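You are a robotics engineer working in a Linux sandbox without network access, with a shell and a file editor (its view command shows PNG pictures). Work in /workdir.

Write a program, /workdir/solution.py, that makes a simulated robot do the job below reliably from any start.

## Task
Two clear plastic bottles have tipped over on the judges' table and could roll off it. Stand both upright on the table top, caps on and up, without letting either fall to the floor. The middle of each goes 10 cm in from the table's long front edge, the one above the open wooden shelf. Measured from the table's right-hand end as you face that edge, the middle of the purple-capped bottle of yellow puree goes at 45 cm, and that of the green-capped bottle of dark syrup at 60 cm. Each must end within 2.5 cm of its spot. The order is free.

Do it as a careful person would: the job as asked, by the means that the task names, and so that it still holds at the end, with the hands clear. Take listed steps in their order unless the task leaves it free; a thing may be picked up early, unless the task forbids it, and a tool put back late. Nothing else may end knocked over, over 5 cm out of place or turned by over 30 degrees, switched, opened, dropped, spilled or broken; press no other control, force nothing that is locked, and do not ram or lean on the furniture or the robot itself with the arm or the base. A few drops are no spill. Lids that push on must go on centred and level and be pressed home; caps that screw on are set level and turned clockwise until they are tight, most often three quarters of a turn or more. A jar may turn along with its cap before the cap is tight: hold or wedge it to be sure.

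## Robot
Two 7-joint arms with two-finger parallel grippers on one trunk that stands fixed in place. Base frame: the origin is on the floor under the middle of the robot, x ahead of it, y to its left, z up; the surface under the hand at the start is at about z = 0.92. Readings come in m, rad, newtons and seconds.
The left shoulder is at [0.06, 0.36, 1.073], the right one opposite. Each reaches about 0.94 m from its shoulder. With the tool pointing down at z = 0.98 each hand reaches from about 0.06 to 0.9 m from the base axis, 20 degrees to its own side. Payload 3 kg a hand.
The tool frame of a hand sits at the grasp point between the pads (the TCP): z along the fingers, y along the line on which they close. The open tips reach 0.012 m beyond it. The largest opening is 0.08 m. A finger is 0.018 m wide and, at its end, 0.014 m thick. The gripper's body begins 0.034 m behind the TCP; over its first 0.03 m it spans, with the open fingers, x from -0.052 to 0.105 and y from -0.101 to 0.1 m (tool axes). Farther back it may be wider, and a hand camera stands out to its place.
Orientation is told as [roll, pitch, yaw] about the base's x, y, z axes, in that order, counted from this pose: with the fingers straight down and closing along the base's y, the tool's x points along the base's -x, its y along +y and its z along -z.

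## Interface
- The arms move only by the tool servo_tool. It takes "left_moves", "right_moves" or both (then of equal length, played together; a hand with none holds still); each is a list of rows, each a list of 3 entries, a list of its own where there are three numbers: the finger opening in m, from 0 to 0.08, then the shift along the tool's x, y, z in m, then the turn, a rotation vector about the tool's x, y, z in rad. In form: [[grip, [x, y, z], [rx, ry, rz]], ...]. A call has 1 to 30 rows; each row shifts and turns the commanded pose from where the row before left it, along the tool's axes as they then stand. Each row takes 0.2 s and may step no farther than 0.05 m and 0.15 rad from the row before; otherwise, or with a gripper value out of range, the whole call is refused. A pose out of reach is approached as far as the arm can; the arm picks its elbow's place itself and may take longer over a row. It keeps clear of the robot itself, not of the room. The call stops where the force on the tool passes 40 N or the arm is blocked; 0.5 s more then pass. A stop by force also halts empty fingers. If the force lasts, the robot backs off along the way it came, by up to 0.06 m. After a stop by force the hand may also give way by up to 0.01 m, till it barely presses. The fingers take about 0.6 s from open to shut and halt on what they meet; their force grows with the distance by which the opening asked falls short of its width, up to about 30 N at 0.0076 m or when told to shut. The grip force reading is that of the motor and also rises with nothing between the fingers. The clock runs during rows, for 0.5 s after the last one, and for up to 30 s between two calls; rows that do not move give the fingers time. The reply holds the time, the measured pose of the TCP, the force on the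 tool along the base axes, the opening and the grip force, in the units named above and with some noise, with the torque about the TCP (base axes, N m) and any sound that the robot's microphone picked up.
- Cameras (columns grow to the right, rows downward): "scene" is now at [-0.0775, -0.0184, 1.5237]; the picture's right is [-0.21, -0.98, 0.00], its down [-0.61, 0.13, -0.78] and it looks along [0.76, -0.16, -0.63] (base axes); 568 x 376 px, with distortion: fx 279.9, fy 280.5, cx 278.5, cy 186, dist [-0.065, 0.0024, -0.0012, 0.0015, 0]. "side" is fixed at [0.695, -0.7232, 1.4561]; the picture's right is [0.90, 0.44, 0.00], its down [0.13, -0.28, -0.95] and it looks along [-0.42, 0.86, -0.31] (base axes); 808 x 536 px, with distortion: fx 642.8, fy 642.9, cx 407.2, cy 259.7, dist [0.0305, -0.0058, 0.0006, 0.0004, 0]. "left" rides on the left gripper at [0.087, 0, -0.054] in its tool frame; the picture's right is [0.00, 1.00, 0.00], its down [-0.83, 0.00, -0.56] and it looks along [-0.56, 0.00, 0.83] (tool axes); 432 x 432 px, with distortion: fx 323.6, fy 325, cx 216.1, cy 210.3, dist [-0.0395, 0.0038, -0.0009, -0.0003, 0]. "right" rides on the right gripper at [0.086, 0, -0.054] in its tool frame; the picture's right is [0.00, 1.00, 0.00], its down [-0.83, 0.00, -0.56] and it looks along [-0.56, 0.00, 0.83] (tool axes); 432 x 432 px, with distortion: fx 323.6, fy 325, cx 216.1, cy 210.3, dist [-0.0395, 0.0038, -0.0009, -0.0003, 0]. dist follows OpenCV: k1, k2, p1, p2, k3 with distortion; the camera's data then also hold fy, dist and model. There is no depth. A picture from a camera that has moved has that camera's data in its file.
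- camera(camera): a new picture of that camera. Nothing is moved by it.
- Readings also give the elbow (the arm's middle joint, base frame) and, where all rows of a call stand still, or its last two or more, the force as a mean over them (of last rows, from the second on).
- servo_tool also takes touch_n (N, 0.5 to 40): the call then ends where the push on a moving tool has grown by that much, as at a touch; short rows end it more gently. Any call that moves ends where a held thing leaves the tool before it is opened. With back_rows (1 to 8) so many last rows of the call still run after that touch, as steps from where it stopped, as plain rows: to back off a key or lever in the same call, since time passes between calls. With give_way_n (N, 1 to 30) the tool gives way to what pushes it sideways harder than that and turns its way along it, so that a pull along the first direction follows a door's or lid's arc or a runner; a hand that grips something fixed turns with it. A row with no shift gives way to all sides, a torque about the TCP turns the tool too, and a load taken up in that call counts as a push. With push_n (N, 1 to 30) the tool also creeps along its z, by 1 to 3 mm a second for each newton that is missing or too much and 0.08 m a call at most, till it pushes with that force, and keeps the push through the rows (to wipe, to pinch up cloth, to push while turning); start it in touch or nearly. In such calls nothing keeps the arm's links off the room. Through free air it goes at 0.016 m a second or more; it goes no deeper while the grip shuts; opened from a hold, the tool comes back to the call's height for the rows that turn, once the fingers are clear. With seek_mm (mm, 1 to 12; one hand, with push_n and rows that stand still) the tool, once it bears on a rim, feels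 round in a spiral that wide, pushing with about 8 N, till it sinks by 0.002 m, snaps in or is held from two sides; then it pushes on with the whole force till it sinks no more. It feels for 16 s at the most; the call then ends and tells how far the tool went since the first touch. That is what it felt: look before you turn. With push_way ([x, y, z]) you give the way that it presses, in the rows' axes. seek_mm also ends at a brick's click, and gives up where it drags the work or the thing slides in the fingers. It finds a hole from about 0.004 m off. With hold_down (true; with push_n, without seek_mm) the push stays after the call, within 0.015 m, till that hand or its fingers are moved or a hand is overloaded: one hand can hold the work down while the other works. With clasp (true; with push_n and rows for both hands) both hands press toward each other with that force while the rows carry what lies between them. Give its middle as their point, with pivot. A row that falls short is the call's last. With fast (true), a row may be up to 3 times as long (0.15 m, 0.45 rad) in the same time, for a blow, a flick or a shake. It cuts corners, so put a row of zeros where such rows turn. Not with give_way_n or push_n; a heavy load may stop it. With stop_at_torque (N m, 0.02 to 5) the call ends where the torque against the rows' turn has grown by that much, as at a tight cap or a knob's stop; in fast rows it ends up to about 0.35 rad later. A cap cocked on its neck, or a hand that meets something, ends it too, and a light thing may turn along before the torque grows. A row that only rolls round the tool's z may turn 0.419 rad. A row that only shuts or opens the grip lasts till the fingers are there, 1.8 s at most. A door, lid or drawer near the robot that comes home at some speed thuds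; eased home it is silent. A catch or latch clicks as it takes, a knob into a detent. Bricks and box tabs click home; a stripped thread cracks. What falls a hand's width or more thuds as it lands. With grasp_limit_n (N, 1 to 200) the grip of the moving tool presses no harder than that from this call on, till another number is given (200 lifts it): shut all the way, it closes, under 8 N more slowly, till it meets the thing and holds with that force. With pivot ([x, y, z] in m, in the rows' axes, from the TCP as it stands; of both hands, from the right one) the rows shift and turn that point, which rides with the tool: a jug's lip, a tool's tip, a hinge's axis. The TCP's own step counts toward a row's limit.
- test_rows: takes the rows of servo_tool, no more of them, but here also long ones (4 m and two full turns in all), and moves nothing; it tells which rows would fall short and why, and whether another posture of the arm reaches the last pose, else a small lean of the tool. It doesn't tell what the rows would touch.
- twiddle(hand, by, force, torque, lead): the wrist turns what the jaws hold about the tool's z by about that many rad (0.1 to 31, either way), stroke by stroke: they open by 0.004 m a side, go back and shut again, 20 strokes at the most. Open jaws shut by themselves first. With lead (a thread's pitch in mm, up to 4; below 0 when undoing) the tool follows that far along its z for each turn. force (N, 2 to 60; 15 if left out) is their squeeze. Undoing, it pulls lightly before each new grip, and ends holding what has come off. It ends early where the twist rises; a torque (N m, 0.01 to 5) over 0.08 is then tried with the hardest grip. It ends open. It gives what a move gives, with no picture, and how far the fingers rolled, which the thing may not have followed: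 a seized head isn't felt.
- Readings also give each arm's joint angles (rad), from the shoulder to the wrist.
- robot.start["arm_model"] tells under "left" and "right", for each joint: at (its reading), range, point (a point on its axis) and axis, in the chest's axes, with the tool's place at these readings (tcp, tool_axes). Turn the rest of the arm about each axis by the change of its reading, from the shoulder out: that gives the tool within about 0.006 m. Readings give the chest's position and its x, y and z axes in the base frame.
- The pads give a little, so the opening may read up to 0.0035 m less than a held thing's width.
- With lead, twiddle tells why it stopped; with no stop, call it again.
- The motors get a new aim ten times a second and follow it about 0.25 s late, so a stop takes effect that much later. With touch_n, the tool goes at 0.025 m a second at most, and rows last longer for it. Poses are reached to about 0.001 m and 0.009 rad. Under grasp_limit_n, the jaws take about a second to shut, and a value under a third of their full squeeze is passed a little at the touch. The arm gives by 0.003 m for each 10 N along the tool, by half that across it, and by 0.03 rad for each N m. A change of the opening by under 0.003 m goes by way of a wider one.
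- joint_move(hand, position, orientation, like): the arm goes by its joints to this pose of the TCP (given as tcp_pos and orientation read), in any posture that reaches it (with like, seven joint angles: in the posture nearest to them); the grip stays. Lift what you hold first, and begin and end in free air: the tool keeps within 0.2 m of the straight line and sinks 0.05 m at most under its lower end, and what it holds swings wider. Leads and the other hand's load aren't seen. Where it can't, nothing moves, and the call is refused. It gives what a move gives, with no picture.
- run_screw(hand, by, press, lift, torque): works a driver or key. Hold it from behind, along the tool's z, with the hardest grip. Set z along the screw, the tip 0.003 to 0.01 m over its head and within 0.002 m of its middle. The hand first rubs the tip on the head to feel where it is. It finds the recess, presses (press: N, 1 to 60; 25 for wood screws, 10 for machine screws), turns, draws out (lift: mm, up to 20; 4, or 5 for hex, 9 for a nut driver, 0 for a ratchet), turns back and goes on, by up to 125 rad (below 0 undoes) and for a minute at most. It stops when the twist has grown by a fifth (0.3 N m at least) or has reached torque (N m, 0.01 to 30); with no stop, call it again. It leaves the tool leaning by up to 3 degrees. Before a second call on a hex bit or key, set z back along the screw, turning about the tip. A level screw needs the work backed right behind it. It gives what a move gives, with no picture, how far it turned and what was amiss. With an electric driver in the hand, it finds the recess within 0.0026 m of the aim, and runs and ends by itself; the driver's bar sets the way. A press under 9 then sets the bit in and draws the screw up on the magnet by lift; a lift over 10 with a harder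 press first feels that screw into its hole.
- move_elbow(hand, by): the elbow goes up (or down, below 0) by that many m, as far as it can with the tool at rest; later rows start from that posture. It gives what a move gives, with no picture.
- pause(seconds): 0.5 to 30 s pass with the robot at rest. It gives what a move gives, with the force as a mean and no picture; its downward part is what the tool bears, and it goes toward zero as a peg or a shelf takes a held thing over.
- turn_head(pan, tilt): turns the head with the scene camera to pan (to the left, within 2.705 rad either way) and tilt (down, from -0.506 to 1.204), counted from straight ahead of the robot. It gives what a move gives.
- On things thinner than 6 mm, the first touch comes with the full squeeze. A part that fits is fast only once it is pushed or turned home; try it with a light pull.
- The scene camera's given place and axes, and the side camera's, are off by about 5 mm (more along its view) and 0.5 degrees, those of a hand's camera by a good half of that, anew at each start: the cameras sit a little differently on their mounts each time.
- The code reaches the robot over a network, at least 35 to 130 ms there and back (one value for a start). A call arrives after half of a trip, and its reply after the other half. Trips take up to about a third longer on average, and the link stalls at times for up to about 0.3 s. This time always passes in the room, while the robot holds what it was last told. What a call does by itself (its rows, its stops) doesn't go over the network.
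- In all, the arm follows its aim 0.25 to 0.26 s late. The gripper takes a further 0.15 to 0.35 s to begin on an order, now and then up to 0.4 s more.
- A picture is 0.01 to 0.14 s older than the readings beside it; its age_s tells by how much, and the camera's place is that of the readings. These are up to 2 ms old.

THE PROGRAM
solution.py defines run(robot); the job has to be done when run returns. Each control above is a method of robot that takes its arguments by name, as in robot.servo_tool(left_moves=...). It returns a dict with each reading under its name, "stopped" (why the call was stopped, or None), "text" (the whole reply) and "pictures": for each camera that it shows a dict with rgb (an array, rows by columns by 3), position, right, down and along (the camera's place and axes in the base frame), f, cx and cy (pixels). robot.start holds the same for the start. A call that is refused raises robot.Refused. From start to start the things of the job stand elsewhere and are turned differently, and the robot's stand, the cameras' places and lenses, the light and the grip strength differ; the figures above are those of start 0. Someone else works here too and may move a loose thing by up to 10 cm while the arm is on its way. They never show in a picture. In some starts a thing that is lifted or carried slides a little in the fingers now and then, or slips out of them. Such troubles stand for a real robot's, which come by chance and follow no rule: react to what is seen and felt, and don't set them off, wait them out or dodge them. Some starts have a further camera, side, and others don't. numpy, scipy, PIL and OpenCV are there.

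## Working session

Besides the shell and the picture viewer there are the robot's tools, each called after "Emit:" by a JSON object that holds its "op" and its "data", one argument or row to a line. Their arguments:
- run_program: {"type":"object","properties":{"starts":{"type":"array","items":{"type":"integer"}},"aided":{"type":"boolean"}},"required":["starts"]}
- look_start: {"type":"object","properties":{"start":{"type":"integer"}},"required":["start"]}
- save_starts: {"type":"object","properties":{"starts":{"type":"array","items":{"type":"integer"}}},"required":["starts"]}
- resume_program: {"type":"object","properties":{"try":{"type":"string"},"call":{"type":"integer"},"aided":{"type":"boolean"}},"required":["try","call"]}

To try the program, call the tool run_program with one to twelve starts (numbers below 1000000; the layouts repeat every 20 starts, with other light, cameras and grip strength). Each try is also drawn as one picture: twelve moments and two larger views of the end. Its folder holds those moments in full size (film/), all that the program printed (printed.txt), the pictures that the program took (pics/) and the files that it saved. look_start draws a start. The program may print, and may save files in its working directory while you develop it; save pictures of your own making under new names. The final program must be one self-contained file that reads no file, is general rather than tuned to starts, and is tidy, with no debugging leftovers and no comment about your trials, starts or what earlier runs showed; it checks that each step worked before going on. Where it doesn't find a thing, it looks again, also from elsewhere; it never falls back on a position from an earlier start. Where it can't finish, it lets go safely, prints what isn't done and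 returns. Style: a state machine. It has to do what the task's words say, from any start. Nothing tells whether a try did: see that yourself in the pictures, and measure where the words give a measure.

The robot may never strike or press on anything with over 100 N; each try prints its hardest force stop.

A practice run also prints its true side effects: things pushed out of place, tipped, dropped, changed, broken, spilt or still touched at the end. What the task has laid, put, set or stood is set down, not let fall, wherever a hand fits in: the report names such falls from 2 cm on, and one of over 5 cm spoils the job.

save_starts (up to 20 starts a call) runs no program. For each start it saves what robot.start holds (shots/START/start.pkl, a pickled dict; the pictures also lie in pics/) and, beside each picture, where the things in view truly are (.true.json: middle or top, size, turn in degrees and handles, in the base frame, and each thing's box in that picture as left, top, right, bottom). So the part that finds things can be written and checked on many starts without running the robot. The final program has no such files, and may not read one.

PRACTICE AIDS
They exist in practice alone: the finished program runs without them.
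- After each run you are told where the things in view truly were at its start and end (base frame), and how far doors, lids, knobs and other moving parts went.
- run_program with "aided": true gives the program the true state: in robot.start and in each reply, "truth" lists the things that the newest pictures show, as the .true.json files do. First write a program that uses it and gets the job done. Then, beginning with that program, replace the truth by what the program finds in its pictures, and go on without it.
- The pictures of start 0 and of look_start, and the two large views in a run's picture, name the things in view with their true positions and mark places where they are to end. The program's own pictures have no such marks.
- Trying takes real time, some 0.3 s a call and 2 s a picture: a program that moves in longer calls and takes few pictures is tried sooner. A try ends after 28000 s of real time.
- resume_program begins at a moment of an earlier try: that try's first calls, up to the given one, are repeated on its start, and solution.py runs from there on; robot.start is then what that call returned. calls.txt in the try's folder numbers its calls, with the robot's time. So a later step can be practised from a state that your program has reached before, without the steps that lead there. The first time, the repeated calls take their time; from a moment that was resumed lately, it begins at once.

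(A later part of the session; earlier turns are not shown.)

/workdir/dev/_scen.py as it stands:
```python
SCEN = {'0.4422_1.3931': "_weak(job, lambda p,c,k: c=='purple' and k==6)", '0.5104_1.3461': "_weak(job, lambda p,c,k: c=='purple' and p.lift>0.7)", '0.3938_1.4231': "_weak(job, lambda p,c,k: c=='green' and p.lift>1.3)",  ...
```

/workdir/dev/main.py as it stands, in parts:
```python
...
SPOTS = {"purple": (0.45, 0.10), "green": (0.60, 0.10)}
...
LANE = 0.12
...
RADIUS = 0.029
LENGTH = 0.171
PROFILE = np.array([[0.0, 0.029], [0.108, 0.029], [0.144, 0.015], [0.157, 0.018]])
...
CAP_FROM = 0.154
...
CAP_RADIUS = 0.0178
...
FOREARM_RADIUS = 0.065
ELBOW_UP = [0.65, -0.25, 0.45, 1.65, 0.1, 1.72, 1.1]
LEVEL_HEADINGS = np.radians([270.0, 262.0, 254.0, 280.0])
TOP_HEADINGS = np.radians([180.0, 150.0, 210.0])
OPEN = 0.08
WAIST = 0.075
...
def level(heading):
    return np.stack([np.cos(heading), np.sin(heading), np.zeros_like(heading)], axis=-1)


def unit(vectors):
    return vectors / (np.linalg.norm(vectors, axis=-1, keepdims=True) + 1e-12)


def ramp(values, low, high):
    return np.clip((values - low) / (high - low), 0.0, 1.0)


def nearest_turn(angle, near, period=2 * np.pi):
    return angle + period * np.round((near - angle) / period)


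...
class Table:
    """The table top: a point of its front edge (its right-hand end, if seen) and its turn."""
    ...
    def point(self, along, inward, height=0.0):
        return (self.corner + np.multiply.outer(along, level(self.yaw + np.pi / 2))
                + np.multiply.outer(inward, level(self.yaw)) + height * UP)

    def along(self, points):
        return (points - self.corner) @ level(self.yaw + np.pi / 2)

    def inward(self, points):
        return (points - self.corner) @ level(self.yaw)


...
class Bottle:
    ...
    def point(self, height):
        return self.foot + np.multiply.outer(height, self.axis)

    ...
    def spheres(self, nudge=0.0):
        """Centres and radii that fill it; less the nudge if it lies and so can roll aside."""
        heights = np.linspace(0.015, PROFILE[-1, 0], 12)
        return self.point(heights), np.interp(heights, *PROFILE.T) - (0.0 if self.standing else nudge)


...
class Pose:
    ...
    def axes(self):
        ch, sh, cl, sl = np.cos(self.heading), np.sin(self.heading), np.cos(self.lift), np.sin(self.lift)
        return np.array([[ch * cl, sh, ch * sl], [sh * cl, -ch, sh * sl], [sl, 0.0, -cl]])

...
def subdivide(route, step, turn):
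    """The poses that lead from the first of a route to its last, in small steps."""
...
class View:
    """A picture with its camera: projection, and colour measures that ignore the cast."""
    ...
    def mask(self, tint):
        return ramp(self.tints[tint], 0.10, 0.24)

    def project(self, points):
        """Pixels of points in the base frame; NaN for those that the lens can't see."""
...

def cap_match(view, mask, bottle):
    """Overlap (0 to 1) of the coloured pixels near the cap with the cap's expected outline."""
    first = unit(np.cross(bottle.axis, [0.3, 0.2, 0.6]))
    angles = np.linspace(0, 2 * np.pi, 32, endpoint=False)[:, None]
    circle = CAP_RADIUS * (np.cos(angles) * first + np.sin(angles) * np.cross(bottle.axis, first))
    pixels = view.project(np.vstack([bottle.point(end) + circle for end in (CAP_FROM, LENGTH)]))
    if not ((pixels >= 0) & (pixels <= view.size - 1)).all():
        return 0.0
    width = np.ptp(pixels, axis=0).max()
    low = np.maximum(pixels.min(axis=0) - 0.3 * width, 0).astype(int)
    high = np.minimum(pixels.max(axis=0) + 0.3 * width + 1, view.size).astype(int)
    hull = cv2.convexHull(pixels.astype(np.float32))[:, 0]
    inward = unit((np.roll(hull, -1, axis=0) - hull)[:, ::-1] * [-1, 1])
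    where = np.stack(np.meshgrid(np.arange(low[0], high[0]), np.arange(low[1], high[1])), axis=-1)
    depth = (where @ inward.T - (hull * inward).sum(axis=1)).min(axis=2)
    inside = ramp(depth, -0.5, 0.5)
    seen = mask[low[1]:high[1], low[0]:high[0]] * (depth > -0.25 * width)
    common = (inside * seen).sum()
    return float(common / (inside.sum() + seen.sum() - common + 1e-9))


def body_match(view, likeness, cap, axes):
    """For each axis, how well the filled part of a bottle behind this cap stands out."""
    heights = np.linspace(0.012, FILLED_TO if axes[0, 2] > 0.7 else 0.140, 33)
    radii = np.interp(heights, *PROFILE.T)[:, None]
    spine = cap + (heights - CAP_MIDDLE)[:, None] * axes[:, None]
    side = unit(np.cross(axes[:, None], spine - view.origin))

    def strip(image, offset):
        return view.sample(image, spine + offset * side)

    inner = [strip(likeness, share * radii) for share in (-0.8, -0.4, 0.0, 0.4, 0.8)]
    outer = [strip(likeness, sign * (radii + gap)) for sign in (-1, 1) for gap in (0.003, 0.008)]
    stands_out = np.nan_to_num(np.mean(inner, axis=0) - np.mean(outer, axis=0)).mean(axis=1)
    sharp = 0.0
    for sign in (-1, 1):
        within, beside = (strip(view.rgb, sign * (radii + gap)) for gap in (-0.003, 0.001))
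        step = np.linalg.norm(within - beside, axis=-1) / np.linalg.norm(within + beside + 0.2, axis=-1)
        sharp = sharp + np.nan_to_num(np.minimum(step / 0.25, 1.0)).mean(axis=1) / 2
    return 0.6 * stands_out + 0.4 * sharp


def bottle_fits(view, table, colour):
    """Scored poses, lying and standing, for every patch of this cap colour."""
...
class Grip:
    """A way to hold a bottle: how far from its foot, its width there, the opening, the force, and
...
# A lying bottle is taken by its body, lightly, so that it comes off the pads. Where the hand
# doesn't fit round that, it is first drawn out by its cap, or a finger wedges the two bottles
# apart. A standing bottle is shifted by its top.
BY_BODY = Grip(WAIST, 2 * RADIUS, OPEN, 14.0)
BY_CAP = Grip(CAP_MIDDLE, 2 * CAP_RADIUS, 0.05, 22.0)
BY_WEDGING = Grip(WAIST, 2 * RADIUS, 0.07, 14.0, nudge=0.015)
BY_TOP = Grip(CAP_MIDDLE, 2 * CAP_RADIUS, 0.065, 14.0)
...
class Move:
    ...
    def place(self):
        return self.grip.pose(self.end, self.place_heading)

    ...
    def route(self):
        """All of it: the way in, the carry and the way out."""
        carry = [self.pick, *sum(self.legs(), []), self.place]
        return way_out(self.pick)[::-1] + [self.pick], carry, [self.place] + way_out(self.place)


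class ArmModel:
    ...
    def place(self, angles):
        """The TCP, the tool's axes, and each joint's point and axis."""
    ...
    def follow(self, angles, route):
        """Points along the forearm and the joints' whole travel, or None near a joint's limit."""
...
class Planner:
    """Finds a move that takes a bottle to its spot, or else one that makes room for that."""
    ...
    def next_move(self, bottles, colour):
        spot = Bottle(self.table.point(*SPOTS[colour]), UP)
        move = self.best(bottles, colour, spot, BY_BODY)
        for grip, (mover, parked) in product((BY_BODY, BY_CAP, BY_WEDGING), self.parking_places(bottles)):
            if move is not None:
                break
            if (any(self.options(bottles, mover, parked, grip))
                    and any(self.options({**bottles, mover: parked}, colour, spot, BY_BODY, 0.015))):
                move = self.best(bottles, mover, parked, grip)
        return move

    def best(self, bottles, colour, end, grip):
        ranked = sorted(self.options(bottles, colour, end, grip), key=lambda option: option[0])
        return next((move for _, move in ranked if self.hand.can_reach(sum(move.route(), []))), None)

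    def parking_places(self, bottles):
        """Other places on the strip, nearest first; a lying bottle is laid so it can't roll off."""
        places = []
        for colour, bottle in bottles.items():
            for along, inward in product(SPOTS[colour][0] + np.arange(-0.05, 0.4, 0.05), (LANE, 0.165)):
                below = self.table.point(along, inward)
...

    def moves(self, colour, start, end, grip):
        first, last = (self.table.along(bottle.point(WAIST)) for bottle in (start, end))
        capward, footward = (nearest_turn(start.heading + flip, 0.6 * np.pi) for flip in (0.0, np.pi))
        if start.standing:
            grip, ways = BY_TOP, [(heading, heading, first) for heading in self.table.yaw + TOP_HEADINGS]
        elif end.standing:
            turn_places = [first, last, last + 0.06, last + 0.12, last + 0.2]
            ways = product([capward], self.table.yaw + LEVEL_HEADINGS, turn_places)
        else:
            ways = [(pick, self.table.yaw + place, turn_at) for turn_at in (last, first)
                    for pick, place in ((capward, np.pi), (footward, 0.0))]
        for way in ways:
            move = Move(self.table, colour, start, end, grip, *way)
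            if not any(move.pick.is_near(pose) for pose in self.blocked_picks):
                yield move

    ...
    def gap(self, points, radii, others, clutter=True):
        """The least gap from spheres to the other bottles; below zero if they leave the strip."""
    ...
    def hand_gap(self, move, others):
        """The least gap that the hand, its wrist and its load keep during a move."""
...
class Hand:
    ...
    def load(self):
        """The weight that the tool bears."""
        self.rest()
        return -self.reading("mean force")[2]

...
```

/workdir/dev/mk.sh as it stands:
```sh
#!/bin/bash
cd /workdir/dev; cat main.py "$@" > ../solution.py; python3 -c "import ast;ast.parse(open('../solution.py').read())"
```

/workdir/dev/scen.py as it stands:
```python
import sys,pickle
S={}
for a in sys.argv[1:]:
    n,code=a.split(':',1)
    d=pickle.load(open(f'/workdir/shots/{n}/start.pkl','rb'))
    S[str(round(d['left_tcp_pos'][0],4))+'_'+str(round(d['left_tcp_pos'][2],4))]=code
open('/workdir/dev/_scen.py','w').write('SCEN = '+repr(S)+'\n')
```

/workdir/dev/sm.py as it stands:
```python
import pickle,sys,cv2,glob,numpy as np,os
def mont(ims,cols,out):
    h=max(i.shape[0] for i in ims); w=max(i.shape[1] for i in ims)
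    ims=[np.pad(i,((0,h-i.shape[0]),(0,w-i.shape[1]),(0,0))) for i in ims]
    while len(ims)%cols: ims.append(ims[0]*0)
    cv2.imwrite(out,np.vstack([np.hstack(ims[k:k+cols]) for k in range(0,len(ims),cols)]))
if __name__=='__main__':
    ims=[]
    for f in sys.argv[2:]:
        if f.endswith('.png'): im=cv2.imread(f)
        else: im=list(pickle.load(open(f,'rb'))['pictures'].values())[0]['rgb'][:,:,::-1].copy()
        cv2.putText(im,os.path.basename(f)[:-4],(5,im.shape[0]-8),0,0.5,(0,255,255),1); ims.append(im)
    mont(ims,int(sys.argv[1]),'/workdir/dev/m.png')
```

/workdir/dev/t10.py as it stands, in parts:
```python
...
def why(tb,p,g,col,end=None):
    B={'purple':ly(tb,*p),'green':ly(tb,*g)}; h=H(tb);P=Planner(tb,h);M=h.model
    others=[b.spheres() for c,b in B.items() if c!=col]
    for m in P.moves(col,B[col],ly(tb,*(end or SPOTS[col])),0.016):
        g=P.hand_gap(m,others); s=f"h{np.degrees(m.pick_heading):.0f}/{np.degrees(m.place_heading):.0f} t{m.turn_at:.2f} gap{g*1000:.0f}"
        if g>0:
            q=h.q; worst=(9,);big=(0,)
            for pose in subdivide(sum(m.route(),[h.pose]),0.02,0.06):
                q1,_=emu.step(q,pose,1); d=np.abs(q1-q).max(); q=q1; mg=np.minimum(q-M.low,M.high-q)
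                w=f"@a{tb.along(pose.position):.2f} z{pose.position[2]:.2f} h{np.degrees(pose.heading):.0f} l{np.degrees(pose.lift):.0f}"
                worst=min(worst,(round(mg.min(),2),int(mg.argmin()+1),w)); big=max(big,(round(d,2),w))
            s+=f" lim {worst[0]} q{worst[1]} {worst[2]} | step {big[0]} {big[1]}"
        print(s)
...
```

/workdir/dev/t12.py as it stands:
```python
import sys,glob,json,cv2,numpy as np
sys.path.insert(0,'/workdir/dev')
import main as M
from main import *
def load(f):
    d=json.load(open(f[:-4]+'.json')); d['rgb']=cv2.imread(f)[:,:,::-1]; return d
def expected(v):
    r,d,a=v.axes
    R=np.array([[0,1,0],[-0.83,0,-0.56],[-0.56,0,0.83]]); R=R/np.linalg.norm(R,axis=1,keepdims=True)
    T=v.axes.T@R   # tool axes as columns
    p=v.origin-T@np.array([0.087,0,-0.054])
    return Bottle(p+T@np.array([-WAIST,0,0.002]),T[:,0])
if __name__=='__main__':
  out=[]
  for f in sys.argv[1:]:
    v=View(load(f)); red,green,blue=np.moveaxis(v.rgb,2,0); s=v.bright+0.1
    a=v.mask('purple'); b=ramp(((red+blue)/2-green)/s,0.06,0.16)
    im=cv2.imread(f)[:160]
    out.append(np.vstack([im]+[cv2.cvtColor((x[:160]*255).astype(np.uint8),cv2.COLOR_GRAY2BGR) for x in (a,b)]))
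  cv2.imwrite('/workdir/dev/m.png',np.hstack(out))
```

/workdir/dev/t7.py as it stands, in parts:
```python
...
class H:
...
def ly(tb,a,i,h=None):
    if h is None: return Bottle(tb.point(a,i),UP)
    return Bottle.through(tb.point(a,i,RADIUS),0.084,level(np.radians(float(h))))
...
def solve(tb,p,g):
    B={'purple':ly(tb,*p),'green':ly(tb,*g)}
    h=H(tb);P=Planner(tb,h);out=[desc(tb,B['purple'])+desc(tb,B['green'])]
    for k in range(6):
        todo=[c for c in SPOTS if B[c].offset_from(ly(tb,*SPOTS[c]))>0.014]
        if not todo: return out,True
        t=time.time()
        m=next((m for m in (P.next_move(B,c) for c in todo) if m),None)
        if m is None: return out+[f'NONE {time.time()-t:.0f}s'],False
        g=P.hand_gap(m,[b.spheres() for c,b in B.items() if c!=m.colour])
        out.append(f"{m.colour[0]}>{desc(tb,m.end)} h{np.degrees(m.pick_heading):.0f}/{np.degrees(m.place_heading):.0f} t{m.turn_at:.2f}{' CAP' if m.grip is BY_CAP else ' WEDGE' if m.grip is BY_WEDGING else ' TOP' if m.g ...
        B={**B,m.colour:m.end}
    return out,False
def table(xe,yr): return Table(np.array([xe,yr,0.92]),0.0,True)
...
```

```bash
cd /workdir/dev; cat > t15.py <<'EOF'
from t7 import *
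import collections
def why(P,B,c,end,grip):
    others=[b.spheres(grip.nudge) for o,b in B.items() if o!=c]; res=[]
    for mv in P.moves(c,B[c],end,grip):
        g=P.hand_gap(mv,others); tag=f"h{np.degrees(mv.pick_heading):.0f}/{np.degrees(mv.place_heading):.0f}"
        if g<0.004: res.append(tag+f' gap{g*1000:.0f}'); continue
        m=P.hand.model; angles=P.hand.q; r='ok'
        for pose in subdivide(sum(mv.route(),[P.hand.pose]),0.02,0.06):
            tcp,ta,pts,ax=m.place(angles); J=np.hstack([np.cross(ax,tcp-pts),ax]).T
            e=np.append(pose.position-tcp,Rotation.from_matrix(pose.axes@ta.T).as_rotvec()); ch=np.linalg.lstsq(J,e,rcond=None)[0]; angles=angles+ch
            mar=np.minimum(angles-m.low,m.high-angles)
            if np.abs(ch).max()>0.45: r=f'jump at {pose.position} h{np.degrees(pose.heading):.0f}'; break
            if mar.min()<0.04: r=f'limit j{mar.argmin()+1}={angles[mar.argmin()]:.2f} at {pose.position} h{np.degrees(pose.heading):.0f} l{np.degrees(pose.lift):.0f}'; break
        if r=='ok':
            f,_=m.follow(P.hand.q,sum(mv.route(),[P.hand.pose])); r=f'ok forearm gap {P.gap(f,FOREARM_RADIUS,others):.3f} z {f[...,2].min():.3f}'
        res.append(tag+' '+r)
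    return list(dict.fromkeys(res))[:5]
for xe,yr,p,g,c in ((0.205,-0.6,(0.45,0.1),(0.88,0.13,185),'green'),(0.305,-0.7,(0.36,0.08,260),g0,'purple'),(0.305,-0.65,(0.70,0.18,151),g0,'purple'),(0.305,-0.65,(0.70,0.18,151),g0,'green')):
    tb=table(xe,yr); B={'purple':ly(tb,*p),'green':ly(tb,*g)}; P=Planner(tb,H(tb)); print('==',xe,yr,p,g,c)
    print(' direct',*why(P,B,c,ly(tb,*SPOTS[c]),BY_BODY),sep='\n    ')
    for grip in (BY_BODY,BY_CAP,BY_WEDGING): print(' park',*why(P,B,c,ly(tb,0.85 if p[0]>0.6 and c=='green' else SPOTS[c][0]+0.12,0.156,180),grip),sep='\n    ')
print(P.hand.model.low,P.hand.model.high)
EOF
python3 t15.py
```

```text
== 0.205 -0.6 (0.45, 0.1) (0.88, 0.13, 185) green
 direct
    h185/270 limit j4=3.00 at [0.344 0.281 0.951] h185 l0
    h185/262 limit j4=3.00 at [0.344 0.281 0.951] h185 l0
    h185/254 limit j4=3.00 at [0.344 0.281 0.951] h185 l0
    h185/280 limit j4=3.00 at [0.344 0.281 0.951] h185 l0
 park
    h185/180 limit j4=3.00 at [0.344 0.281 0.951] h185 l0
    h5/0 gap-40
 park
    h185/180 limit j4=3.00 at [0.216 0.27  1.071] h185 l0
    h5/0 limit j4=3.03 at [0.273 0.275 0.992] h5 l0
 park
    h185/180 limit j4=3.00 at [0.344 0.281 0.951] h185 l0
    h5/0 gap-40
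== 0.305 -0.7 (0.36, 0.08, 260) (0.796, 0.186, 185) purple
 direct
    h260/270 limit j7=2.09 at [ 0.352 -0.262  1.249] h230 l0
    h260/270 gap-5
    h260/270 gap-6
    h260/262 limit j7=2.09 at [ 0.352 -0.262  1.249] h230 l0
    h260/262 gap-14
 park
    h260/180 limit j7=2.09 at [ 0.352 -0.262  1.249] h230 l0
    h80/0 gap-40
 park
    h260/180 jump at [ 0.34  -0.3    1.254] h227
    h80/0 jump at [ 0.356 -0.289  1.239] h110
 park
    h260/180 limit j7=2.09 at [ 0.352 -0.262  1.249] h230 l0
    h80/0 gap-40
== 0.305 -0.65 (0.7, 0.18, 151) (0.796, 0.186, 185) purple
 direct
    h151/270 gap-12
    h151/270 gap-6
    h151/262 gap-12
    h151/262 gap-6
    h151/262 gap-14
 park
    h151/180 gap-6
    h-29/0 gap-62
 park
    h151/180 gap-3
    h-29/0 gap-3
 park
    h151/180 gap-6
    h-29/0 gap-62
== 0.305 -0.65 (0.7, 0.18, 151) (0.796, 0.186, 185) green
 direct
    h185/270 gap-29
    h185/270 gap-35
    h185/270 gap-36
    h185/270 gap-32
    h185/270 gap-37
 park
    h185/180 ok forearm gap 0.149 z 1.158
    h5/0 gap-72
    h185/180 gap-10
 park
    h185/180 gap-4
    h5/0 gap-4
 park
    h185/180 ok forearm gap 0.164 z 1.158
    h5/0 gap-72
[-2.862 -1.728 -2.862  0.105 -2.862 -0.576 -3.648] [2.862 1.728 2.862 3.037 2.862 3.124 2.077]
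```

```bash
cd /workdir/dev; cat > t16.py <<'EOF'
from t7 import *
LAY=[(.31,-.65),(.21,-.7),(.26,-.7),(.31,-.65),(.26,-.65),(.26,-.6),(.31,-.65),(.21,-.65),(.31,-.65),(.26,-.65),(.31,-.65),(.31,-.6),(.21,-.6),(.21,-.6),(.31,-.6),(.26,-.6),(.26,-.7),(.26,-.65),(.31,-.65),(.31,-.65)]
rng=np.random.default_rng(int(sys.argv[1])); N=int(sys.argv[2]); kind=sys.argv[3]; k=0; fails=0
while k<N:
    xe,yr=LAY[rng.integers(20)]; tb=table(xe-0.002,yr); w=rng.integers(2); a,i=[(0.45,0.1),(0.6,0.1)][w]
    t=rng.uniform(0,360)
    if kind=='stand': d=rng.uniform(0.015,0.1); b=(a+d*np.sin(np.radians(t)),i+d*np.cos(np.radians(t)))
    else: d=0.029+0.084; b=(a+d*np.sin(np.radians(t)),i+d*np.cos(np.radians(t)),t)
    if b[1]<0.035: continue
    o=g0 if w==0 else (0.45,0.1)
    c,r=ly(tb,*b).spheres(); co,ro=ly(tb,*o).spheres()
    if (np.linalg.norm(c[:,None]-co,axis=2)-r[:,None]-ro).min()<0.005: continue
    if ((tb.along(c)+r>0.605)&(tb.inward(c)+r>0.272)).any(): continue
    k+=1; out,good=solve(tb,*((b,o) if w==0 else (o,b)))
    if not good: print(xe,yr,*out,flush=True); fails+=1
print(kind,'fails',fails,'of',N)
EOF
(timeout 560 python3 t16.py 1 50 stand > o1.txt &  timeout 560 python3 t16.py 2 30 topple > o2.txt; wait); cat o1.txt o2.txt | cut -c1-160
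```

```text
stand fails 0 of 50
0.31 -0.65 (0.49,0.21,20)(0.80,0.19,185) g>(0.60,0.10,U) h185/254 t0.72 g79 12s NONE 10s
0.31 -0.65 (0.40,0.20,333)(0.80,0.19,185) g>(0.60,0.10,U) h185/254 t0.72 g121 14s NONE 9s
0.31 -0.6 (0.52,0.19,38)(0.80,0.19,185) g>(0.60,0.10,U) h185/262 t0.72 g52 10s NONE 6s
0.31 -0.65 (0.37,0.18,318)(0.80,0.19,185) g>(0.60,0.10,U) h185/254 t0.72 g130 11s NONE 8s
0.31 -0.65 (0.45,0.10,U)(0.51,0.17,306) NONE 2s
0.26 -0.6 (0.45,0.10,U)(0.50,0.16,301) NONE 2s
0.31 -0.65 (0.55,0.15,65)(0.80,0.19,185) g>(0.60,0.10,U) h185/280 t0.72 g11 8s NONE 5s
0.26 -0.6 (0.45,0.10,U)(0.67,0.19,41) NONE 4s
0.21 -0.6 (0.45,0.10,U)(0.56,0.20,337) NONE 3s
0.31 -0.65 (0.49,0.21,21)(0.80,0.19,185) g>(0.60,0.10,U) h185/254 t0.72 g77 10s NONE 9s
0.26 -0.6 (0.48,0.21,18)(0.80,0.19,185) g>(0.60,0.10,U) h185/254 t0.66 g71 12s NONE 8s
topple fails 11 of 30
```

```bash
cd /workdir/dev; python3 - <<'EOF'
s=open('main.py').read()
def rep(a,b):
    global s
    assert s.count(a)==1,(s.count(a),a)
    s=s.replace(a,b)
rep('''# doesn't fit round that, it is first drawn out by its cap, or a finger wedges the two bottles
# apart. A standing bottle is shifted by its top.
''','''# doesn't fit round that, it is first drawn out by its cap or its foot, or a finger wedges the two
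# bottles apart. A standing bottle is shifted by its top.
''')
rep('''BY_WEDGING = Grip''','''BY_FOOT = Grip(0.022, 2 * RADIUS, OPEN, 14.0)
BY_WEDGING = Grip''')
rep('''                move = self.best(bottles, mover, parked, grip)
        return move
''','''                move = self.best(bottles, mover, parked, grip)
        return move or self.draw_forward(bottles, colour)

    def draw_forward(self, bottles, colour):
        """A move that only brings a bottle lying at the back of the strip into the lane."""
        bottle = bottles[colour]
        too_deep = self.table.inward(bottle.point(WAIST)) - LANE
        if bottle.standing or too_deep < 0.015:
            return None
        drawn = replace(bottle, foot=bottle.foot - (too_deep + 0.01) * level(self.table.yaw))
        return self.best(bottles, colour, drawn, BY_FOOT)
''')
old=s[s.index("    def moves(self, colour"):s.index("        for way in ways:")]
rep(old,'''    def moves(self, colour, start, end, grip):
        def in_line(bottle, flip=0.0):
            return nearest_turn(bottle.heading + flip, MIDDLE_HEADING)

        first, last = (self.table.along(bottle.point(WAIST)) for bottle in (start, end))
        if start.standing:
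            grip, ways = BY_TOP, [(heading, heading, first) for heading in self.table.yaw + TOP_HEADINGS]
        elif end.standing:
            turn_places = [first, last, last + 0.06, last + 0.12, last + 0.2]
            ways = product([in_line(start)], self.table.yaw + LEVEL_HEADINGS, turn_places)
        else:
            ways = [(in_line(start, flip), in_line(end, flip), turn_at)
                    for turn_at in (last, first) for flip in (0.0, np.pi)]
''')
rep('''LEVEL_HEADINGS = np''','''MIDDLE_HEADING = np.radians(108.0)
LEVEL_HEADINGS = np''')
open('main.py','w').write(s)
t=open('t7.py').read()
t=t.replace("' TOP' if m.grip is BY_TOP else ''","' TOP' if m.grip is BY_TOP else ' FOOT' if m.grip is BY_FOOT else ''")
open('t7.py','w').write(t)
EOF
(timeout 560 python3 t16.py 3 22 topple > o1.txt &  timeout 560 python3 t16.py 2 30 topple > o2.txt; wait); cat o1.txt o2.txt | cut -c1-220
```

```text
0.31 -0.65 (0.45,0.10,U)(0.57,0.21,344) NONE 4s
0.21 -0.6 (0.45,0.10,U)(0.55,0.20,335) NONE 3s
0.21 -0.65 (0.45,0.10,U)(0.51,0.04,237) NONE 7s
0.31 -0.65 (0.45,0.10,U)(0.50,0.15,295) NONE 3s
topple fails 4 of 22
0.31 -0.65 (0.45,0.10,U)(0.51,0.17,306) NONE 3s
0.26 -0.6 (0.45,0.10,U)(0.50,0.16,301) NONE 2s
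0.21 -0.6 (0.45,0.10,U)(0.56,0.20,337) NONE 3s
topple fails 3 of 30
```

```bash
cd /workdir/dev; python3 scen.py "11:_lay(job,'purple',0.48,0.185,35,0.48)" "12:_lay(job,'purple',0.715,0.18,163)" "13:_lay(job,'purple',0.725,0.16,160)" "14:_drop(job, lambda p,c,k: c=='purple' and p.lift>0.95)" "16:_drop(job, lambda p,c,k: c=='green' and p.lift>0.75)"; ./mk.sh trace.py harness.py _scen.py
```

```text
(no output)
```

Emit:
{"op": "run_program", "data": {
  "starts": [11,12,13,14,16],
  "aided": true
}}

```text
start 11: the program ran to its end; ended at 406 s after 243 calls; force stops 0; side effects: none; picture: runs/017_start11/film.png
truly, at the start (base frame, m): puree bottle middle [0.467, 0.053, 0.949], turned -90.0 degrees; table front edge top [0.435, 0.38, 0.92], turned -90.0 degrees; syrup bottle middle [0.491, 0.197, 0.949], turned -85.0 degrees; wide-knob glass cloche middle [0.691, 0.334, 1.126], turned -90.0 degrees; diffuser cover middle [0.667, 0.309, 1.055], turned -90.0 degrees; diffuser cover middle [0.665, 0.139, 1.055], turned -90.0 degrees; mist diffuser middle [0.667, 0.309, 1.034], turned -90.0 degrees; mist diffuser middle [0.665, 0.139, 1.034], turned -90.0 degrees; aroma glass middle [0.664, 0.391, 1.044], turned -90.0 degrees; second mist switch middle [0.587, 0.13, 0.97], turned to 50.0 degrees (shut 0.0, open 50.0); first mist switch middle [0.587, 0.33, 0.97], turned to 50.0 degrees (shut 0.0, open 50.0); lid middle [0.412, 0.19, 0.949], turned -85.0 degrees; aroma glass middle [0.749, 0.31, 1.044], turned -90.0 degrees; aroma glass middle [0.713, 0.393, 1.044], turned -90.0 degrees
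truly, at the end (base frame, m): puree bottle middle [0.492, -0.115, 0.949], turned 125.0 degrees; table front edge top [0.435, 0.38, 0.92], turned -90.0 degrees; syrup bottle middle [0.491, 0.197, 0.949], turned -85.0 degrees; lid middle [0.412, 0.19, 0.949], turned -85.0 degrees
truly, parts that move: second mist switch turns from 0 (shut) to 50 (open) degrees: 50 at the start, 50 to 50 on the way, 50 at the end; first mist switch turns from 0 (shut) to 50 (open) degrees: 50 at the start, 50 to 50 on the way, 50 at the end
scenario 0.4855_1.3836 _lay(job,'purple',0.48,0.185,35,0.48)
puree bottle: it is no longer there
puree bottle: it is no longer there
puree bottle: it is no longer there
puree bottle: it is no longer there
puree bottle: it is no longer there
puree bottle: it is no longer there
puree bottle: it is no longer there
puree bottle: it is no longer there
puree bottle: it is no longer there
puree bottle: it is no longer there
puree bottle: it is no longer there
puree bottle: it is no longer there
puree bottle: it is no longer there
puree bottle: it is no longer there
puree bottle: it is no longer there
puree bottle: it is no longer there
Not done: the puree bottle is still lying.
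Not done: the syrup bottle is still lying.

start 12: the program ran to its end; ended at 269 s after 178 calls; force stops 0; side effects: none; picture: runs/017_start12/film.png
truly, at the start (base frame, m): puree bottle middle [0.367, 0.053, 0.949], turned -90.0 degrees; table front edge top [0.335, 0.38, 0.92], turned -90.0 degrees; syrup bottle middle [0.391, 0.197, 0.949], turned -85.0 degrees; round-knob glass cloche middle [0.618, -0.196, 1.05], turned -90.0 degrees; wide-knob glass cloche middle [0.591, 0.334, 1.126], turned -90.0 degrees; diffuser cover middle [0.565, 0.139, 1.055], turned -90.0 degrees; diffuser cover middle [0.567, 0.309, 1.055], turned -90.0 degrees; mist diffuser middle [0.565, 0.139, 1.034], turned -90.0 degrees; mist diffuser middle [0.567, 0.309, 1.034], turned -90.0 degrees; aroma glass middle [0.564, 0.391, 1.044], turned -90.0 degrees; aroma glass middle [0.649, 0.31, 1.044], turned -90.0 degrees
truly, at the end (base frame, m): puree bottle middle [0.306, -0.149, 1.004], turned -91.0 degrees; table front edge top [0.335, 0.38, 0.92], turned -90.0 degrees; syrup bottle middle [0.306, -0.001, 1.004], turned -31.0 degrees; lid middle [0.306, -0.001, 1.083], turned -31.0 degrees; lid middle [0.306, -0.149, 1.083], turned -91.0 degrees
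truly, parts that move: second mist switch turns from 0 (shut) to 50 (open) degrees: 50 at the start, 50 to 50 on the way, 50 at the end; first mist switch turns from 0 (shut) to 50 (open) degrees: 50 at the start, 50 to 50 on the way, 50 at the end
scenario 0.4406_1.4156 _lay(job,'purple',0.715,0.18,163)
Done: the puree bottle stands 2 mm from its spot.
Done: the syrup bottle stands 2 mm from its spot.

start 13: the program ran to its end; ended at 248 s after 163 calls; force stops 0; side effects: none; picture: runs/017_start13/film.png
truly, at the start (base frame, m): puree bottle middle [0.367, 0.054, 0.949], turned -90.0 degrees; table front edge top [0.335, 0.38, 0.92], turned -90.0 degrees; syrup bottle middle [0.391, 0.196, 0.949], turned -85.0 degrees; wide-knob glass cloche middle [0.591, 0.334, 1.126], turned -90.0 degrees; diffuser cover middle [0.567, 0.309, 1.055], turned -90.0 degrees; diffuser cover middle [0.565, 0.139, 1.055], turned -90.0 degrees
truly, at the end (base frame, m): puree bottle middle [0.305, -0.153, 1.004], turned -93.0 degrees; table front edge top [0.335, 0.38, 0.92], turned -90.0 degrees; syrup bottle middle [0.304, -0.004, 1.004], turned -31.0 degrees; lid middle [0.304, -0.004, 1.083], turned -31.0 degrees; lid middle [0.305, -0.153, 1.083], turned -93.0 degrees
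truly, parts that move: second mist switch turns from 0 (shut) to 50 (open) degrees: 50 at the start, 50 to 50 on the way, 50 at the end; first mist switch turns from 0 (shut) to 50 (open) degrees: 50 at the start, 50 to 50 on the way, 50 at the end
scenario 0.4215_1.4359 _lay(job,'purple',0.725,0.16,160)
Done: the puree bottle stands 4 mm from its spot.
Done: the syrup bottle stands 5 mm from its spot.

start 14: the program ran to its end; ended at 272 s after 170 calls; force stops 0; side effects: none; picture: runs/017_start14/film.png
truly, at the start (base frame, m): puree bottle middle [0.467, 0.054, 0.949], turned -90.0 degrees; table front edge top [0.435, 0.38, 0.92], turned -90.0 degrees; syrup bottle middle [0.491, 0.196, 0.949], turned -85.0 degrees; wide-knob glass cloche middle [0.691, 0.334, 1.126], turned -90.0 degrees; diffuser cover middle [0.667, 0.309, 1.055], turned -90.0 degrees; diffuser cover middle [0.665, 0.139, 1.055], turned -90.0 degrees
truly, at the end (base frame, m): puree bottle middle [0.406, -0.151, 1.004], turned -95.0 degrees; table front edge top [0.435, 0.38, 0.92], turned -90.0 degrees; syrup bottle middle [0.404, -0.001, 1.004], turned -31.0 degrees; lid middle [0.404, -0.001, 1.083], turned -31.0 degrees; lid middle [0.406, -0.151, 1.083], turned -95.0 degrees
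truly, parts that move: second mist switch turns from 0 (shut) to 50 (open) degrees: 50 at the start, 50 to 50 on the way, 50 at the end; first mist switch turns from 0 (shut) to 50 (open) degrees: 50 at the start, 50 to 50 on the way, 50 at the end
scenario 0.4206_1.4267 _drop(job, lambda p,c,k: c=='purple' and p.lift>0.95)
puree bottle: it slipped out
Done: the puree bottle stands 3 mm from its spot.
Done: the syrup bottle stands 2 mm from its spot.

start 16: the program ran to its end; ended at 272 s after 168 calls; force stops 0; side effects: none; picture: runs/017_start16/film.png
truly, at the start (base frame, m): puree bottle middle [0.417, -0.047, 0.949], turned -90.0 degrees; table front edge top [0.385, 0.28, 0.92], turned -90.0 degrees; syrup bottle middle [0.441, 0.1, 0.949], turned -85.0 degrees; wide-knob glass cloche middle [0.641, 0.234, 1.126], turned -90.0 degrees; diffuser cover middle [0.615, 0.039, 1.055], turned -90.0 degrees; diffuser cover middle [0.617, 0.209, 1.055], turned -90.0 degrees
truly, at the end (base frame, m): puree bottle middle [0.355, -0.249, 1.004], turned -88.0 degrees; table front edge top [0.385, 0.28, 0.92], turned -90.0 degrees; syrup bottle middle [0.354, -0.099, 1.004], turned -52.0 degrees; lid middle [0.354, -0.099, 1.083], turned -52.0 degrees; lid middle [0.355, -0.249, 1.083], turned -88.0 degrees
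truly, parts that move: second mist switch turns from 0 (shut) to 50 (open) degrees: 50 at the start, 50 to 50 on the way, 50 at the end; first mist switch turns from 0 (shut) to 50 (open) degrees: 50 at the start, 50 to 50 on the way, 50 at the end
scenario 0.3904_1.4225 _drop(job, lambda p,c,k: c=='green' and p.lift>0.75)
syrup bottle: it slipped out
Done: the puree bottle stands 2 mm from its spot.
Done: the syrup bottle stands 1 mm from its spot.
```

```bash
cd /workdir; grep -E "fits|->|end" runs/017_start11/log.txt | sed -n 18,32p | cut -c1-140; ls runs/017_start11/pics | grep left.png | sed -n 8,16p; for s in 12 13 14 16; do echo "== $s"; grep -E "^    (purple|green) end|^    \{|===|stop " runs/017_start$s/log.txt | grep -v "force on the tool changed" | sed -e 's/np.float64//g; s/array//g; s/Bottle//g; s/  */ /g' | cut -c1-130; done
```

```text
66.0 release -> WITHDRAW cpu 0.0 [ 0.492 -0.117  0.952] [35.  0.] op 0.0559 elbow [0.232 0.242 1.325] q [ 0.42  0.45  0.46  1.82 -0.25  0.93
76.5 withdraw -> LOOK cpu 0.0 [ 0.524 -0.095  1.2  ] [35.  0.] op 0.0801 elbow [0.206 0.258 1.349] q [ 0.38  0.34  0.5   1.32 -0.16  1.52 -1
      fits purple [(0.62, 'L')]
      fits green [(0.8, 'L'), (0.27, 'U')]
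87.2 look -> PLAN cpu 1.4 [0.306 0.022 1.33 ] [180.   0.] op 0.0801 elbow [0.014 0.372 1.394] q [ 0.65 -0.38  0.21  1.78  0.08  1.73  0.87]
87.2 plan -> APPROACH cpu 3.0 [0.306 0.022 1.33 ] [180.   0.] op 0.0801 elbow [0.014 0.372 1.394] q [ 0.65 -0.38  0.21  1.78  0.08  1.73  0.
    purple end Bottle(foot=array([ 0.501, -0.047,  0.949]), axis=array([-1.   , -0.004,  0.   ])) [215.   0.] 0.55 0.075 gap 0.117
      fits purple []
      fits green []
95.0 approach -> WITHDRAW cpu 0.3 [ 0.447 -0.142  1.072] [215.   0.] op 0.0801 elbow [0.175 0.246 1.354] q [ 0.64  0.27  0.3   1.72 -0.09  1
98.7 withdraw -> LOOK cpu 0.0 [ 0.447 -0.142  1.2  ] [215.   0.] op 0.0801 elbow [0.168 0.246 1.36 ] q [ 0.65  0.25  0.31  1.42 -0.08  1.48 
      fits purple [(0.62, 'L')]
      fits green [(0.8, 'L'), (0.26, 'U')]
105.2 look -> PLAN cpu 1.1 [0.306 0.023 1.33 ] [180.   0.] op 0.0801 elbow [0.012 0.37  1.397] q [ 0.62 -0.39  0.24  1.79  0.09  1.73  0.86]
105.2 plan -> APPROACH cpu 2.3 [0.306 0.023 1.33 ] [180.   0.] op 0.0801 elbow [0.012 0.37  1.397] q [ 0.62 -0.39  0.24  1.79  0.09  1.73  0
039_left.png
044_left.png
061_left.png
068_left.png
076_left.png
083_left.png
091_left.png
098_left.png
105_left.png
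== 12
 {'purple': (([0.365, 0.053, 0.949]), (-179.5)), 'green': (([0.392, 0.198, 0.949]), (-173.0))}
=== laid purple 0.715 0.18 163
 {'purple': (([0.377, 0.118, 0.949]), (163.8)), 'green': (([0.392, 0.2 , 0.949]), (-173.2))}
 green end (foot=([0.446, 0.25 , 0.949]), axis=([-1., -0., 0.])) [187. 180.] 0.8 0.075 gap -0.001
 {'purple': (([0.377, 0.118, 0.949]), (163.8)), 'green': (([0.363, 0.247, 0.949]), (-180.0))}
 purple end (foot=([ 0.306, -0.15 , 0.92 ]), axis=([0., 0., 1.])) [164. 254.] 0.57 0.075 gap 0.013
 {'purple': (([ 0.306, -0.148, 1.004]), 'up'), 'green': (([0.363, 0.247, 0.949]), (180.0))}
 green end (foot=([0.306, 0. , 0.92 ]), axis=([0., 0., 1.])) [180. 254.] 0.66 0.075 gap 0.070
 {'purple': (([ 0.306, -0.148, 1.004]), 'up'), 'green': (([ 0.305, -0.002, 1.004]), 'up')}
== 13
 {'purple': (([0.362, 0.054, 0.949]), (-179.6)), 'green': (([0.389, 0.201, 0.949]), (-172.8))}
=== laid purple 0.725 0.16 160
 {'purple': (([0.353, 0.127, 0.949]), (161.7)), 'green': (([0.393, 0.207, 0.949]), (-179.3))}
 purple end (foot=([0.444, 0.048, 0.949]), axis=([-1., -0., 0.])) [162. 180.] 0.65 0.163 gap 0.010
 {'purple': (([0.358, 0.046, 0.949]), (-179.2)), 'green': (([0.393, 0.207, 0.949]), (-179.1))}
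 purple end (foot=([ 0.304, -0.152, 0.92 ]), axis=([0., 0., 1.])) [181. 254.] 0.45 0.075 gap 0.040
 {'purple': (([ 0.301, -0.153, 1.004]), 'up'), 'green': (([0.393, 0.207, 0.949]), (-179.2))}
 green end (foot=([ 0.304, -0.002, 0.92 ]), axis=([0., 0., 1.])) [181. 254.] 0.66 0.075 gap 0.073
 {'purple': (([ 0.301, -0.152, 1.004]), 'up'), 'green': (([ 0.3 , -0.003, 1.004]), 'up')}
== 14
 {'purple': (([0.468, 0.055, 0.949]), (-179.5)), 'green': (([0.494, 0.201, 0.949]), (-172.9))}
 purple end (foot=([ 0.405, -0.149, 0.92 ]), axis=([0., 0., 1.])) [181. 254.] 0.51 0.075 gap 0.026
=== dropped at Pose(position=([ 0.425, -0.087, 1.015]), heading=(4.432841756847179), lift=(0.9948376736367678))
 {'purple': (([ 0.428, -0.155, 0.949]), (-96.1)), 'green': (([0.494, 0.201, 0.949]), (-173.0))}
 purple end (foot=([ 0.5 , -0.149, 0.949]), axis=([-1., 0., 0.])) [84. -0.] 0.45 0.075 gap 0.207
 {'purple': (([ 0.431, -0.145, 0.949]), (-179.0)), 'green': (([0.494, 0.201, 0.949]), (-173.0))}
 purple end (foot=([ 0.405, -0.149, 0.92 ]), axis=([0., 0., 1.])) [181. 254.] 0.45 0.075 gap 0.036
 {'purple': (([ 0.407, -0.15 , 1.004]), 'up'), 'green': (([0.494, 0.202, 0.949]), (-172.9))}
 green end (foot=([0.405, 0.001, 0.92 ]), axis=([0., 0., 1.])) [187. 254.] 0.66 0.075 gap 0.073
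 {'purple': (([ 0.407, -0.15 , 1.004]), 'up'), 'green': (([0.406, 0.001, 1.004]), 'up')}
== 16
 {'purple': (([ 0.415, -0.047, 0.949]), (-179.3)), 'green': (([0.44 , 0.101, 0.949]), (-175.1))}
 purple end (foot=([ 0.355, -0.248, 0.92 ]), axis=([0., 0., 1.])) [181. 254.] 0.51 0.075 gap 0.026
 {'purple': (([ 0.355, -0.251, 1.004]), 'up'), 'green': (([0.44 , 0.101, 0.949]), (-175.1))}
 green end (foot=([ 0.355, -0.098, 0.92 ]), axis=([0., 0., 1.])) [185. 254.] 0.72 0.075 gap 0.101
=== dropped at Pose(position=([0.376, 0.023, 1.01 ]), heading=(4.276735364024096), lift=(0.7853981633974483))
 {'purple': (([ 0.355, -0.25 , 1.004]), 'up'), 'green': (([ 0.37 , -0.029, 0.949]), (-110.9))}
 green end (foot=([ 0.45 , -0.048, 0.949]), axis=([-1. , -0.002, 0. ])) [69. 0.] 0.65 0.075 gap 0.064
 {'purple': (([ 0.355, -0.251, 1.004]), 'up'), 'green': (([ 0.371, -0.05 , 0.949]), (-179.7))}
 green end (foot=([ 0.355, -0.098, 0.92 ]), axis=([0., 0., 1.])) [180. 254.] 0.65 0.075 gap 0.063
 {'purple': (([ 0.355, -0.251, 1.004]), 'up'), 'green': (([ 0.354, -0.099, 1.004]), 'up')}
```

```bash
cd /workdir; p=runs/017_start11/pics; python3 dev/sm.py 2 $p/061_left.png $p/068_left.png
```

```text
(no output)
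```

View /workdir/dev/m.png

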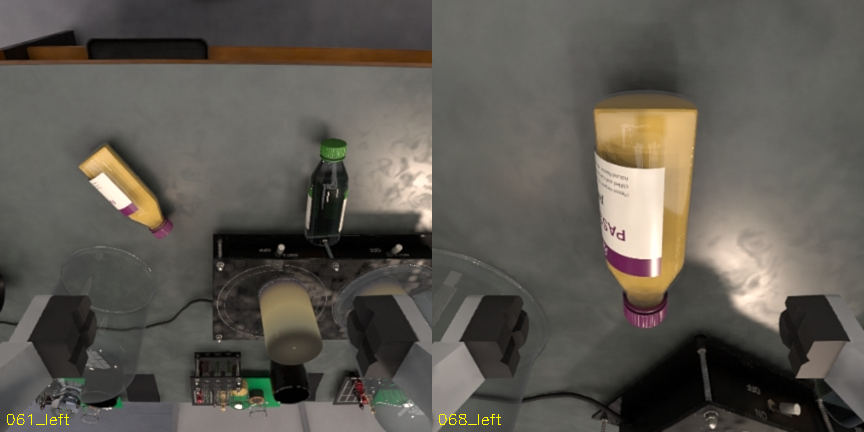

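```bash
cd /workdir/dev; cp main.py main_v5.py; python3 - <<'EOF'
s=open('main.py').read()
def rep(a,b):
    global s
    assert s.count(a)==1,(s.count(a),a)
    s=s.replace(a,b)
old=s[s.index("def cap_match("):s.index("def body_match(")]
rep(old,'''def depth_within(outline, pixels):
    """How far inside the hull of an outline each of these pixels lies."""
    hull = cv2.convexHull(outline.astype(np.float32))[:, 0]
    inward = unit((np.roll(hull, -1, axis=0) - hull)[:, ::-1] * [-1, 1])
    return (pixels @ inward.T - (hull * inward).sum(axis=1)).min(axis=2)


def cap_match(view, mask, bottle):
    """Overlap (0 to 1) of the coloured pixels near the cap with the cap's expected outline."""
    first = unit(np.cross(bottle.axis, [0.3, 0.2, 0.6]))
    angles = np.linspace(0, 2 * np.pi, 32, endpoint=False)[:, None]
    circle = np.cos(angles) * first + np.sin(angles) * np.cross(bottle.axis, first)

    def outline(*rims):
        return view.project(np.vstack([bottle.point(height) + radius * circle for height, radius in rims]))

    cap = outline((CAP_FROM, CAP_RADIUS), (LENGTH, CAP_RADIUS))
    if not ((cap >= 0) & (cap <= view.size - 1)).all():
        return 0.0
    width = np.ptp(cap, axis=0).max()
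    low = np.maximum(cap.min(axis=0) - 0.3 * width, 0).astype(int)
    high = np.minimum(cap.max(axis=0) + 0.3 * width + 1, view.size).astype(int)
    pixels = np.stack(np.meshgrid(np.arange(low[0], high[0]), np.arange(low[1], high[1])), axis=-1)
    depth = depth_within(cap, pixels)
    inside = ramp(depth, -0.5, 0.5)
    seen = mask[low[1]:high[1], low[0]:high[0]] * (depth > -0.25 * width)
    if (view.origin - bottle.point(CAP_FROM)) @ bottle.axis < 0:
        shoulder = outline(PROFILE[1], (CAP_FROM, PROFILE[2, 1]))
        uncovered = depth_within(shoulder, pixels) < 0 if np.isfinite(shoulder).all() else 1.0
        inside, seen = inside * uncovered, seen * uncovered
    common = (inside * seen).sum()
    return float(common / (inside.sum() + seen.sum() - common + 1e-9))


''')
open('main.py','w').write(s)
EOF
cat > t17.py <<'EOF'
import sys,glob,re,numpy as np,importlib
sys.path.insert(0,'/workdir/dev')
from t12 import load
from numpy import array
np.set_printoptions(precision=3,suppress=True)
A,B=importlib.import_module('main_v5'),importlib.import_module('main')
def table(M,f):
    run='/'.join(f.split('/')[:-2]); l=[l for l in open(run+'/log.txt') if 'Table(' in l][0]
    return eval('M.'+l.strip())
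def fits(M,f,c):
    r=sorted(M.bottle_fits(M.View(load(f)),table(M,f),c),key=lambda x:-x[0])[:2]
    return ' | '.join(f"{s:.2f} {'U' if b.standing else round(np.degrees(b.heading)%360)} {b.point(0.084)[:2]}" for s,b in r)
if __name__=='__main__':
  for f in sys.argv[1:]:
    for c in A.SPOTS:
        a,b=fits(A,f,c),fits(B,f,c)
        if a or b: print(f.split('/')[-3][4:],f.split('/')[-1][:7],c[0],' old',a,'  NEW',b)
EOF
p=../runs/017_start11/pics; python3 t17.py $p/061_left.png $p/068_left.png $(for r in 015_start104 015_start470 015_start715 012_start52; do ls ../runs/$r/pics/*left.png | tail -1; done) $(ls ../runs/017_start14/pics/*left.png ../runs/017_start16/pics/*left.png | sed -n '9,10p;41,45p')
```

```text
start11 061_lef p  old 0.62 35 [ 0.488 -0.114]   NEW 0.75 35 [ 0.487 -0.115]
start11 061_lef g  old 0.80 187 [0.485 0.2  ] | 0.27 U [0.357 0.139]   NEW 0.80 187 [0.485 0.2  ] | 0.27 U [0.357 0.139]
start104 130_lef p  old 0.75 U [ 0.361 -0.211] | 0.52 315 [ 0.397 -0.245]   NEW 0.75 U [ 0.361 -0.211] | 0.53 315 [ 0.397 -0.245]
start104 130_lef g  old 0.75 U [ 0.362 -0.061] | 0.49 356 [ 0.383 -0.064]   NEW 0.75 U [ 0.362 -0.061] | 0.50 357 [ 0.382 -0.063]
start470 129_lef p  old 0.76 U [ 0.4   -0.196] | 0.52 315 [ 0.433 -0.228]   NEW 0.76 U [ 0.4   -0.196] | 0.54 314 [ 0.432 -0.227]
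start470 129_lef g  old 0.74 U [ 0.399 -0.046] | 0.48 351 [ 0.415 -0.049]   NEW 0.74 U [ 0.399 -0.046] | 0.49 351 [ 0.415 -0.049]
start715 129_lef p  old 0.76 U [ 0.355 -0.144] | 0.53 317 [ 0.386 -0.172]   NEW 0.76 U [ 0.355 -0.144] | 0.53 317 [ 0.386 -0.171]
start715 129_lef g  old 0.76 U [0.358 0.004] | 0.49 353 [0.376 0.001]   NEW 0.76 U [0.358 0.004] | 0.50 352 [0.375 0.002]
start52 166_lef p  old 0.75 U [ 0.308 -0.155] | 0.51 318 [ 0.344 -0.188]   NEW 0.75 U [ 0.308 -0.155] | 0.51 319 [ 0.344 -0.187]
start52 166_lef g  old 0.74 U [ 0.307 -0.001] | 0.49 359 [ 0.324 -0.002]   NEW 0.74 U [ 0.307 -0.001] | 0.50 358 [ 0.326 -0.003]
start14 053_lef p  old 0.64 264 [ 0.428 -0.155]   NEW 0.80 264 [ 0.428 -0.155]
start14 053_lef g  old 0.81 187 [0.494 0.201] | 0.27 U [0.362 0.141]   NEW 0.81 187 [0.494 0.201] | 0.27 U [0.362 0.141]
start14 061_lef p  old 0.60 264 [ 0.427 -0.168]   NEW 
start16 058_lef p  old 0.37 48 [ 0.297 -0.314]   NEW 0.37 48 [ 0.297 -0.314]
```

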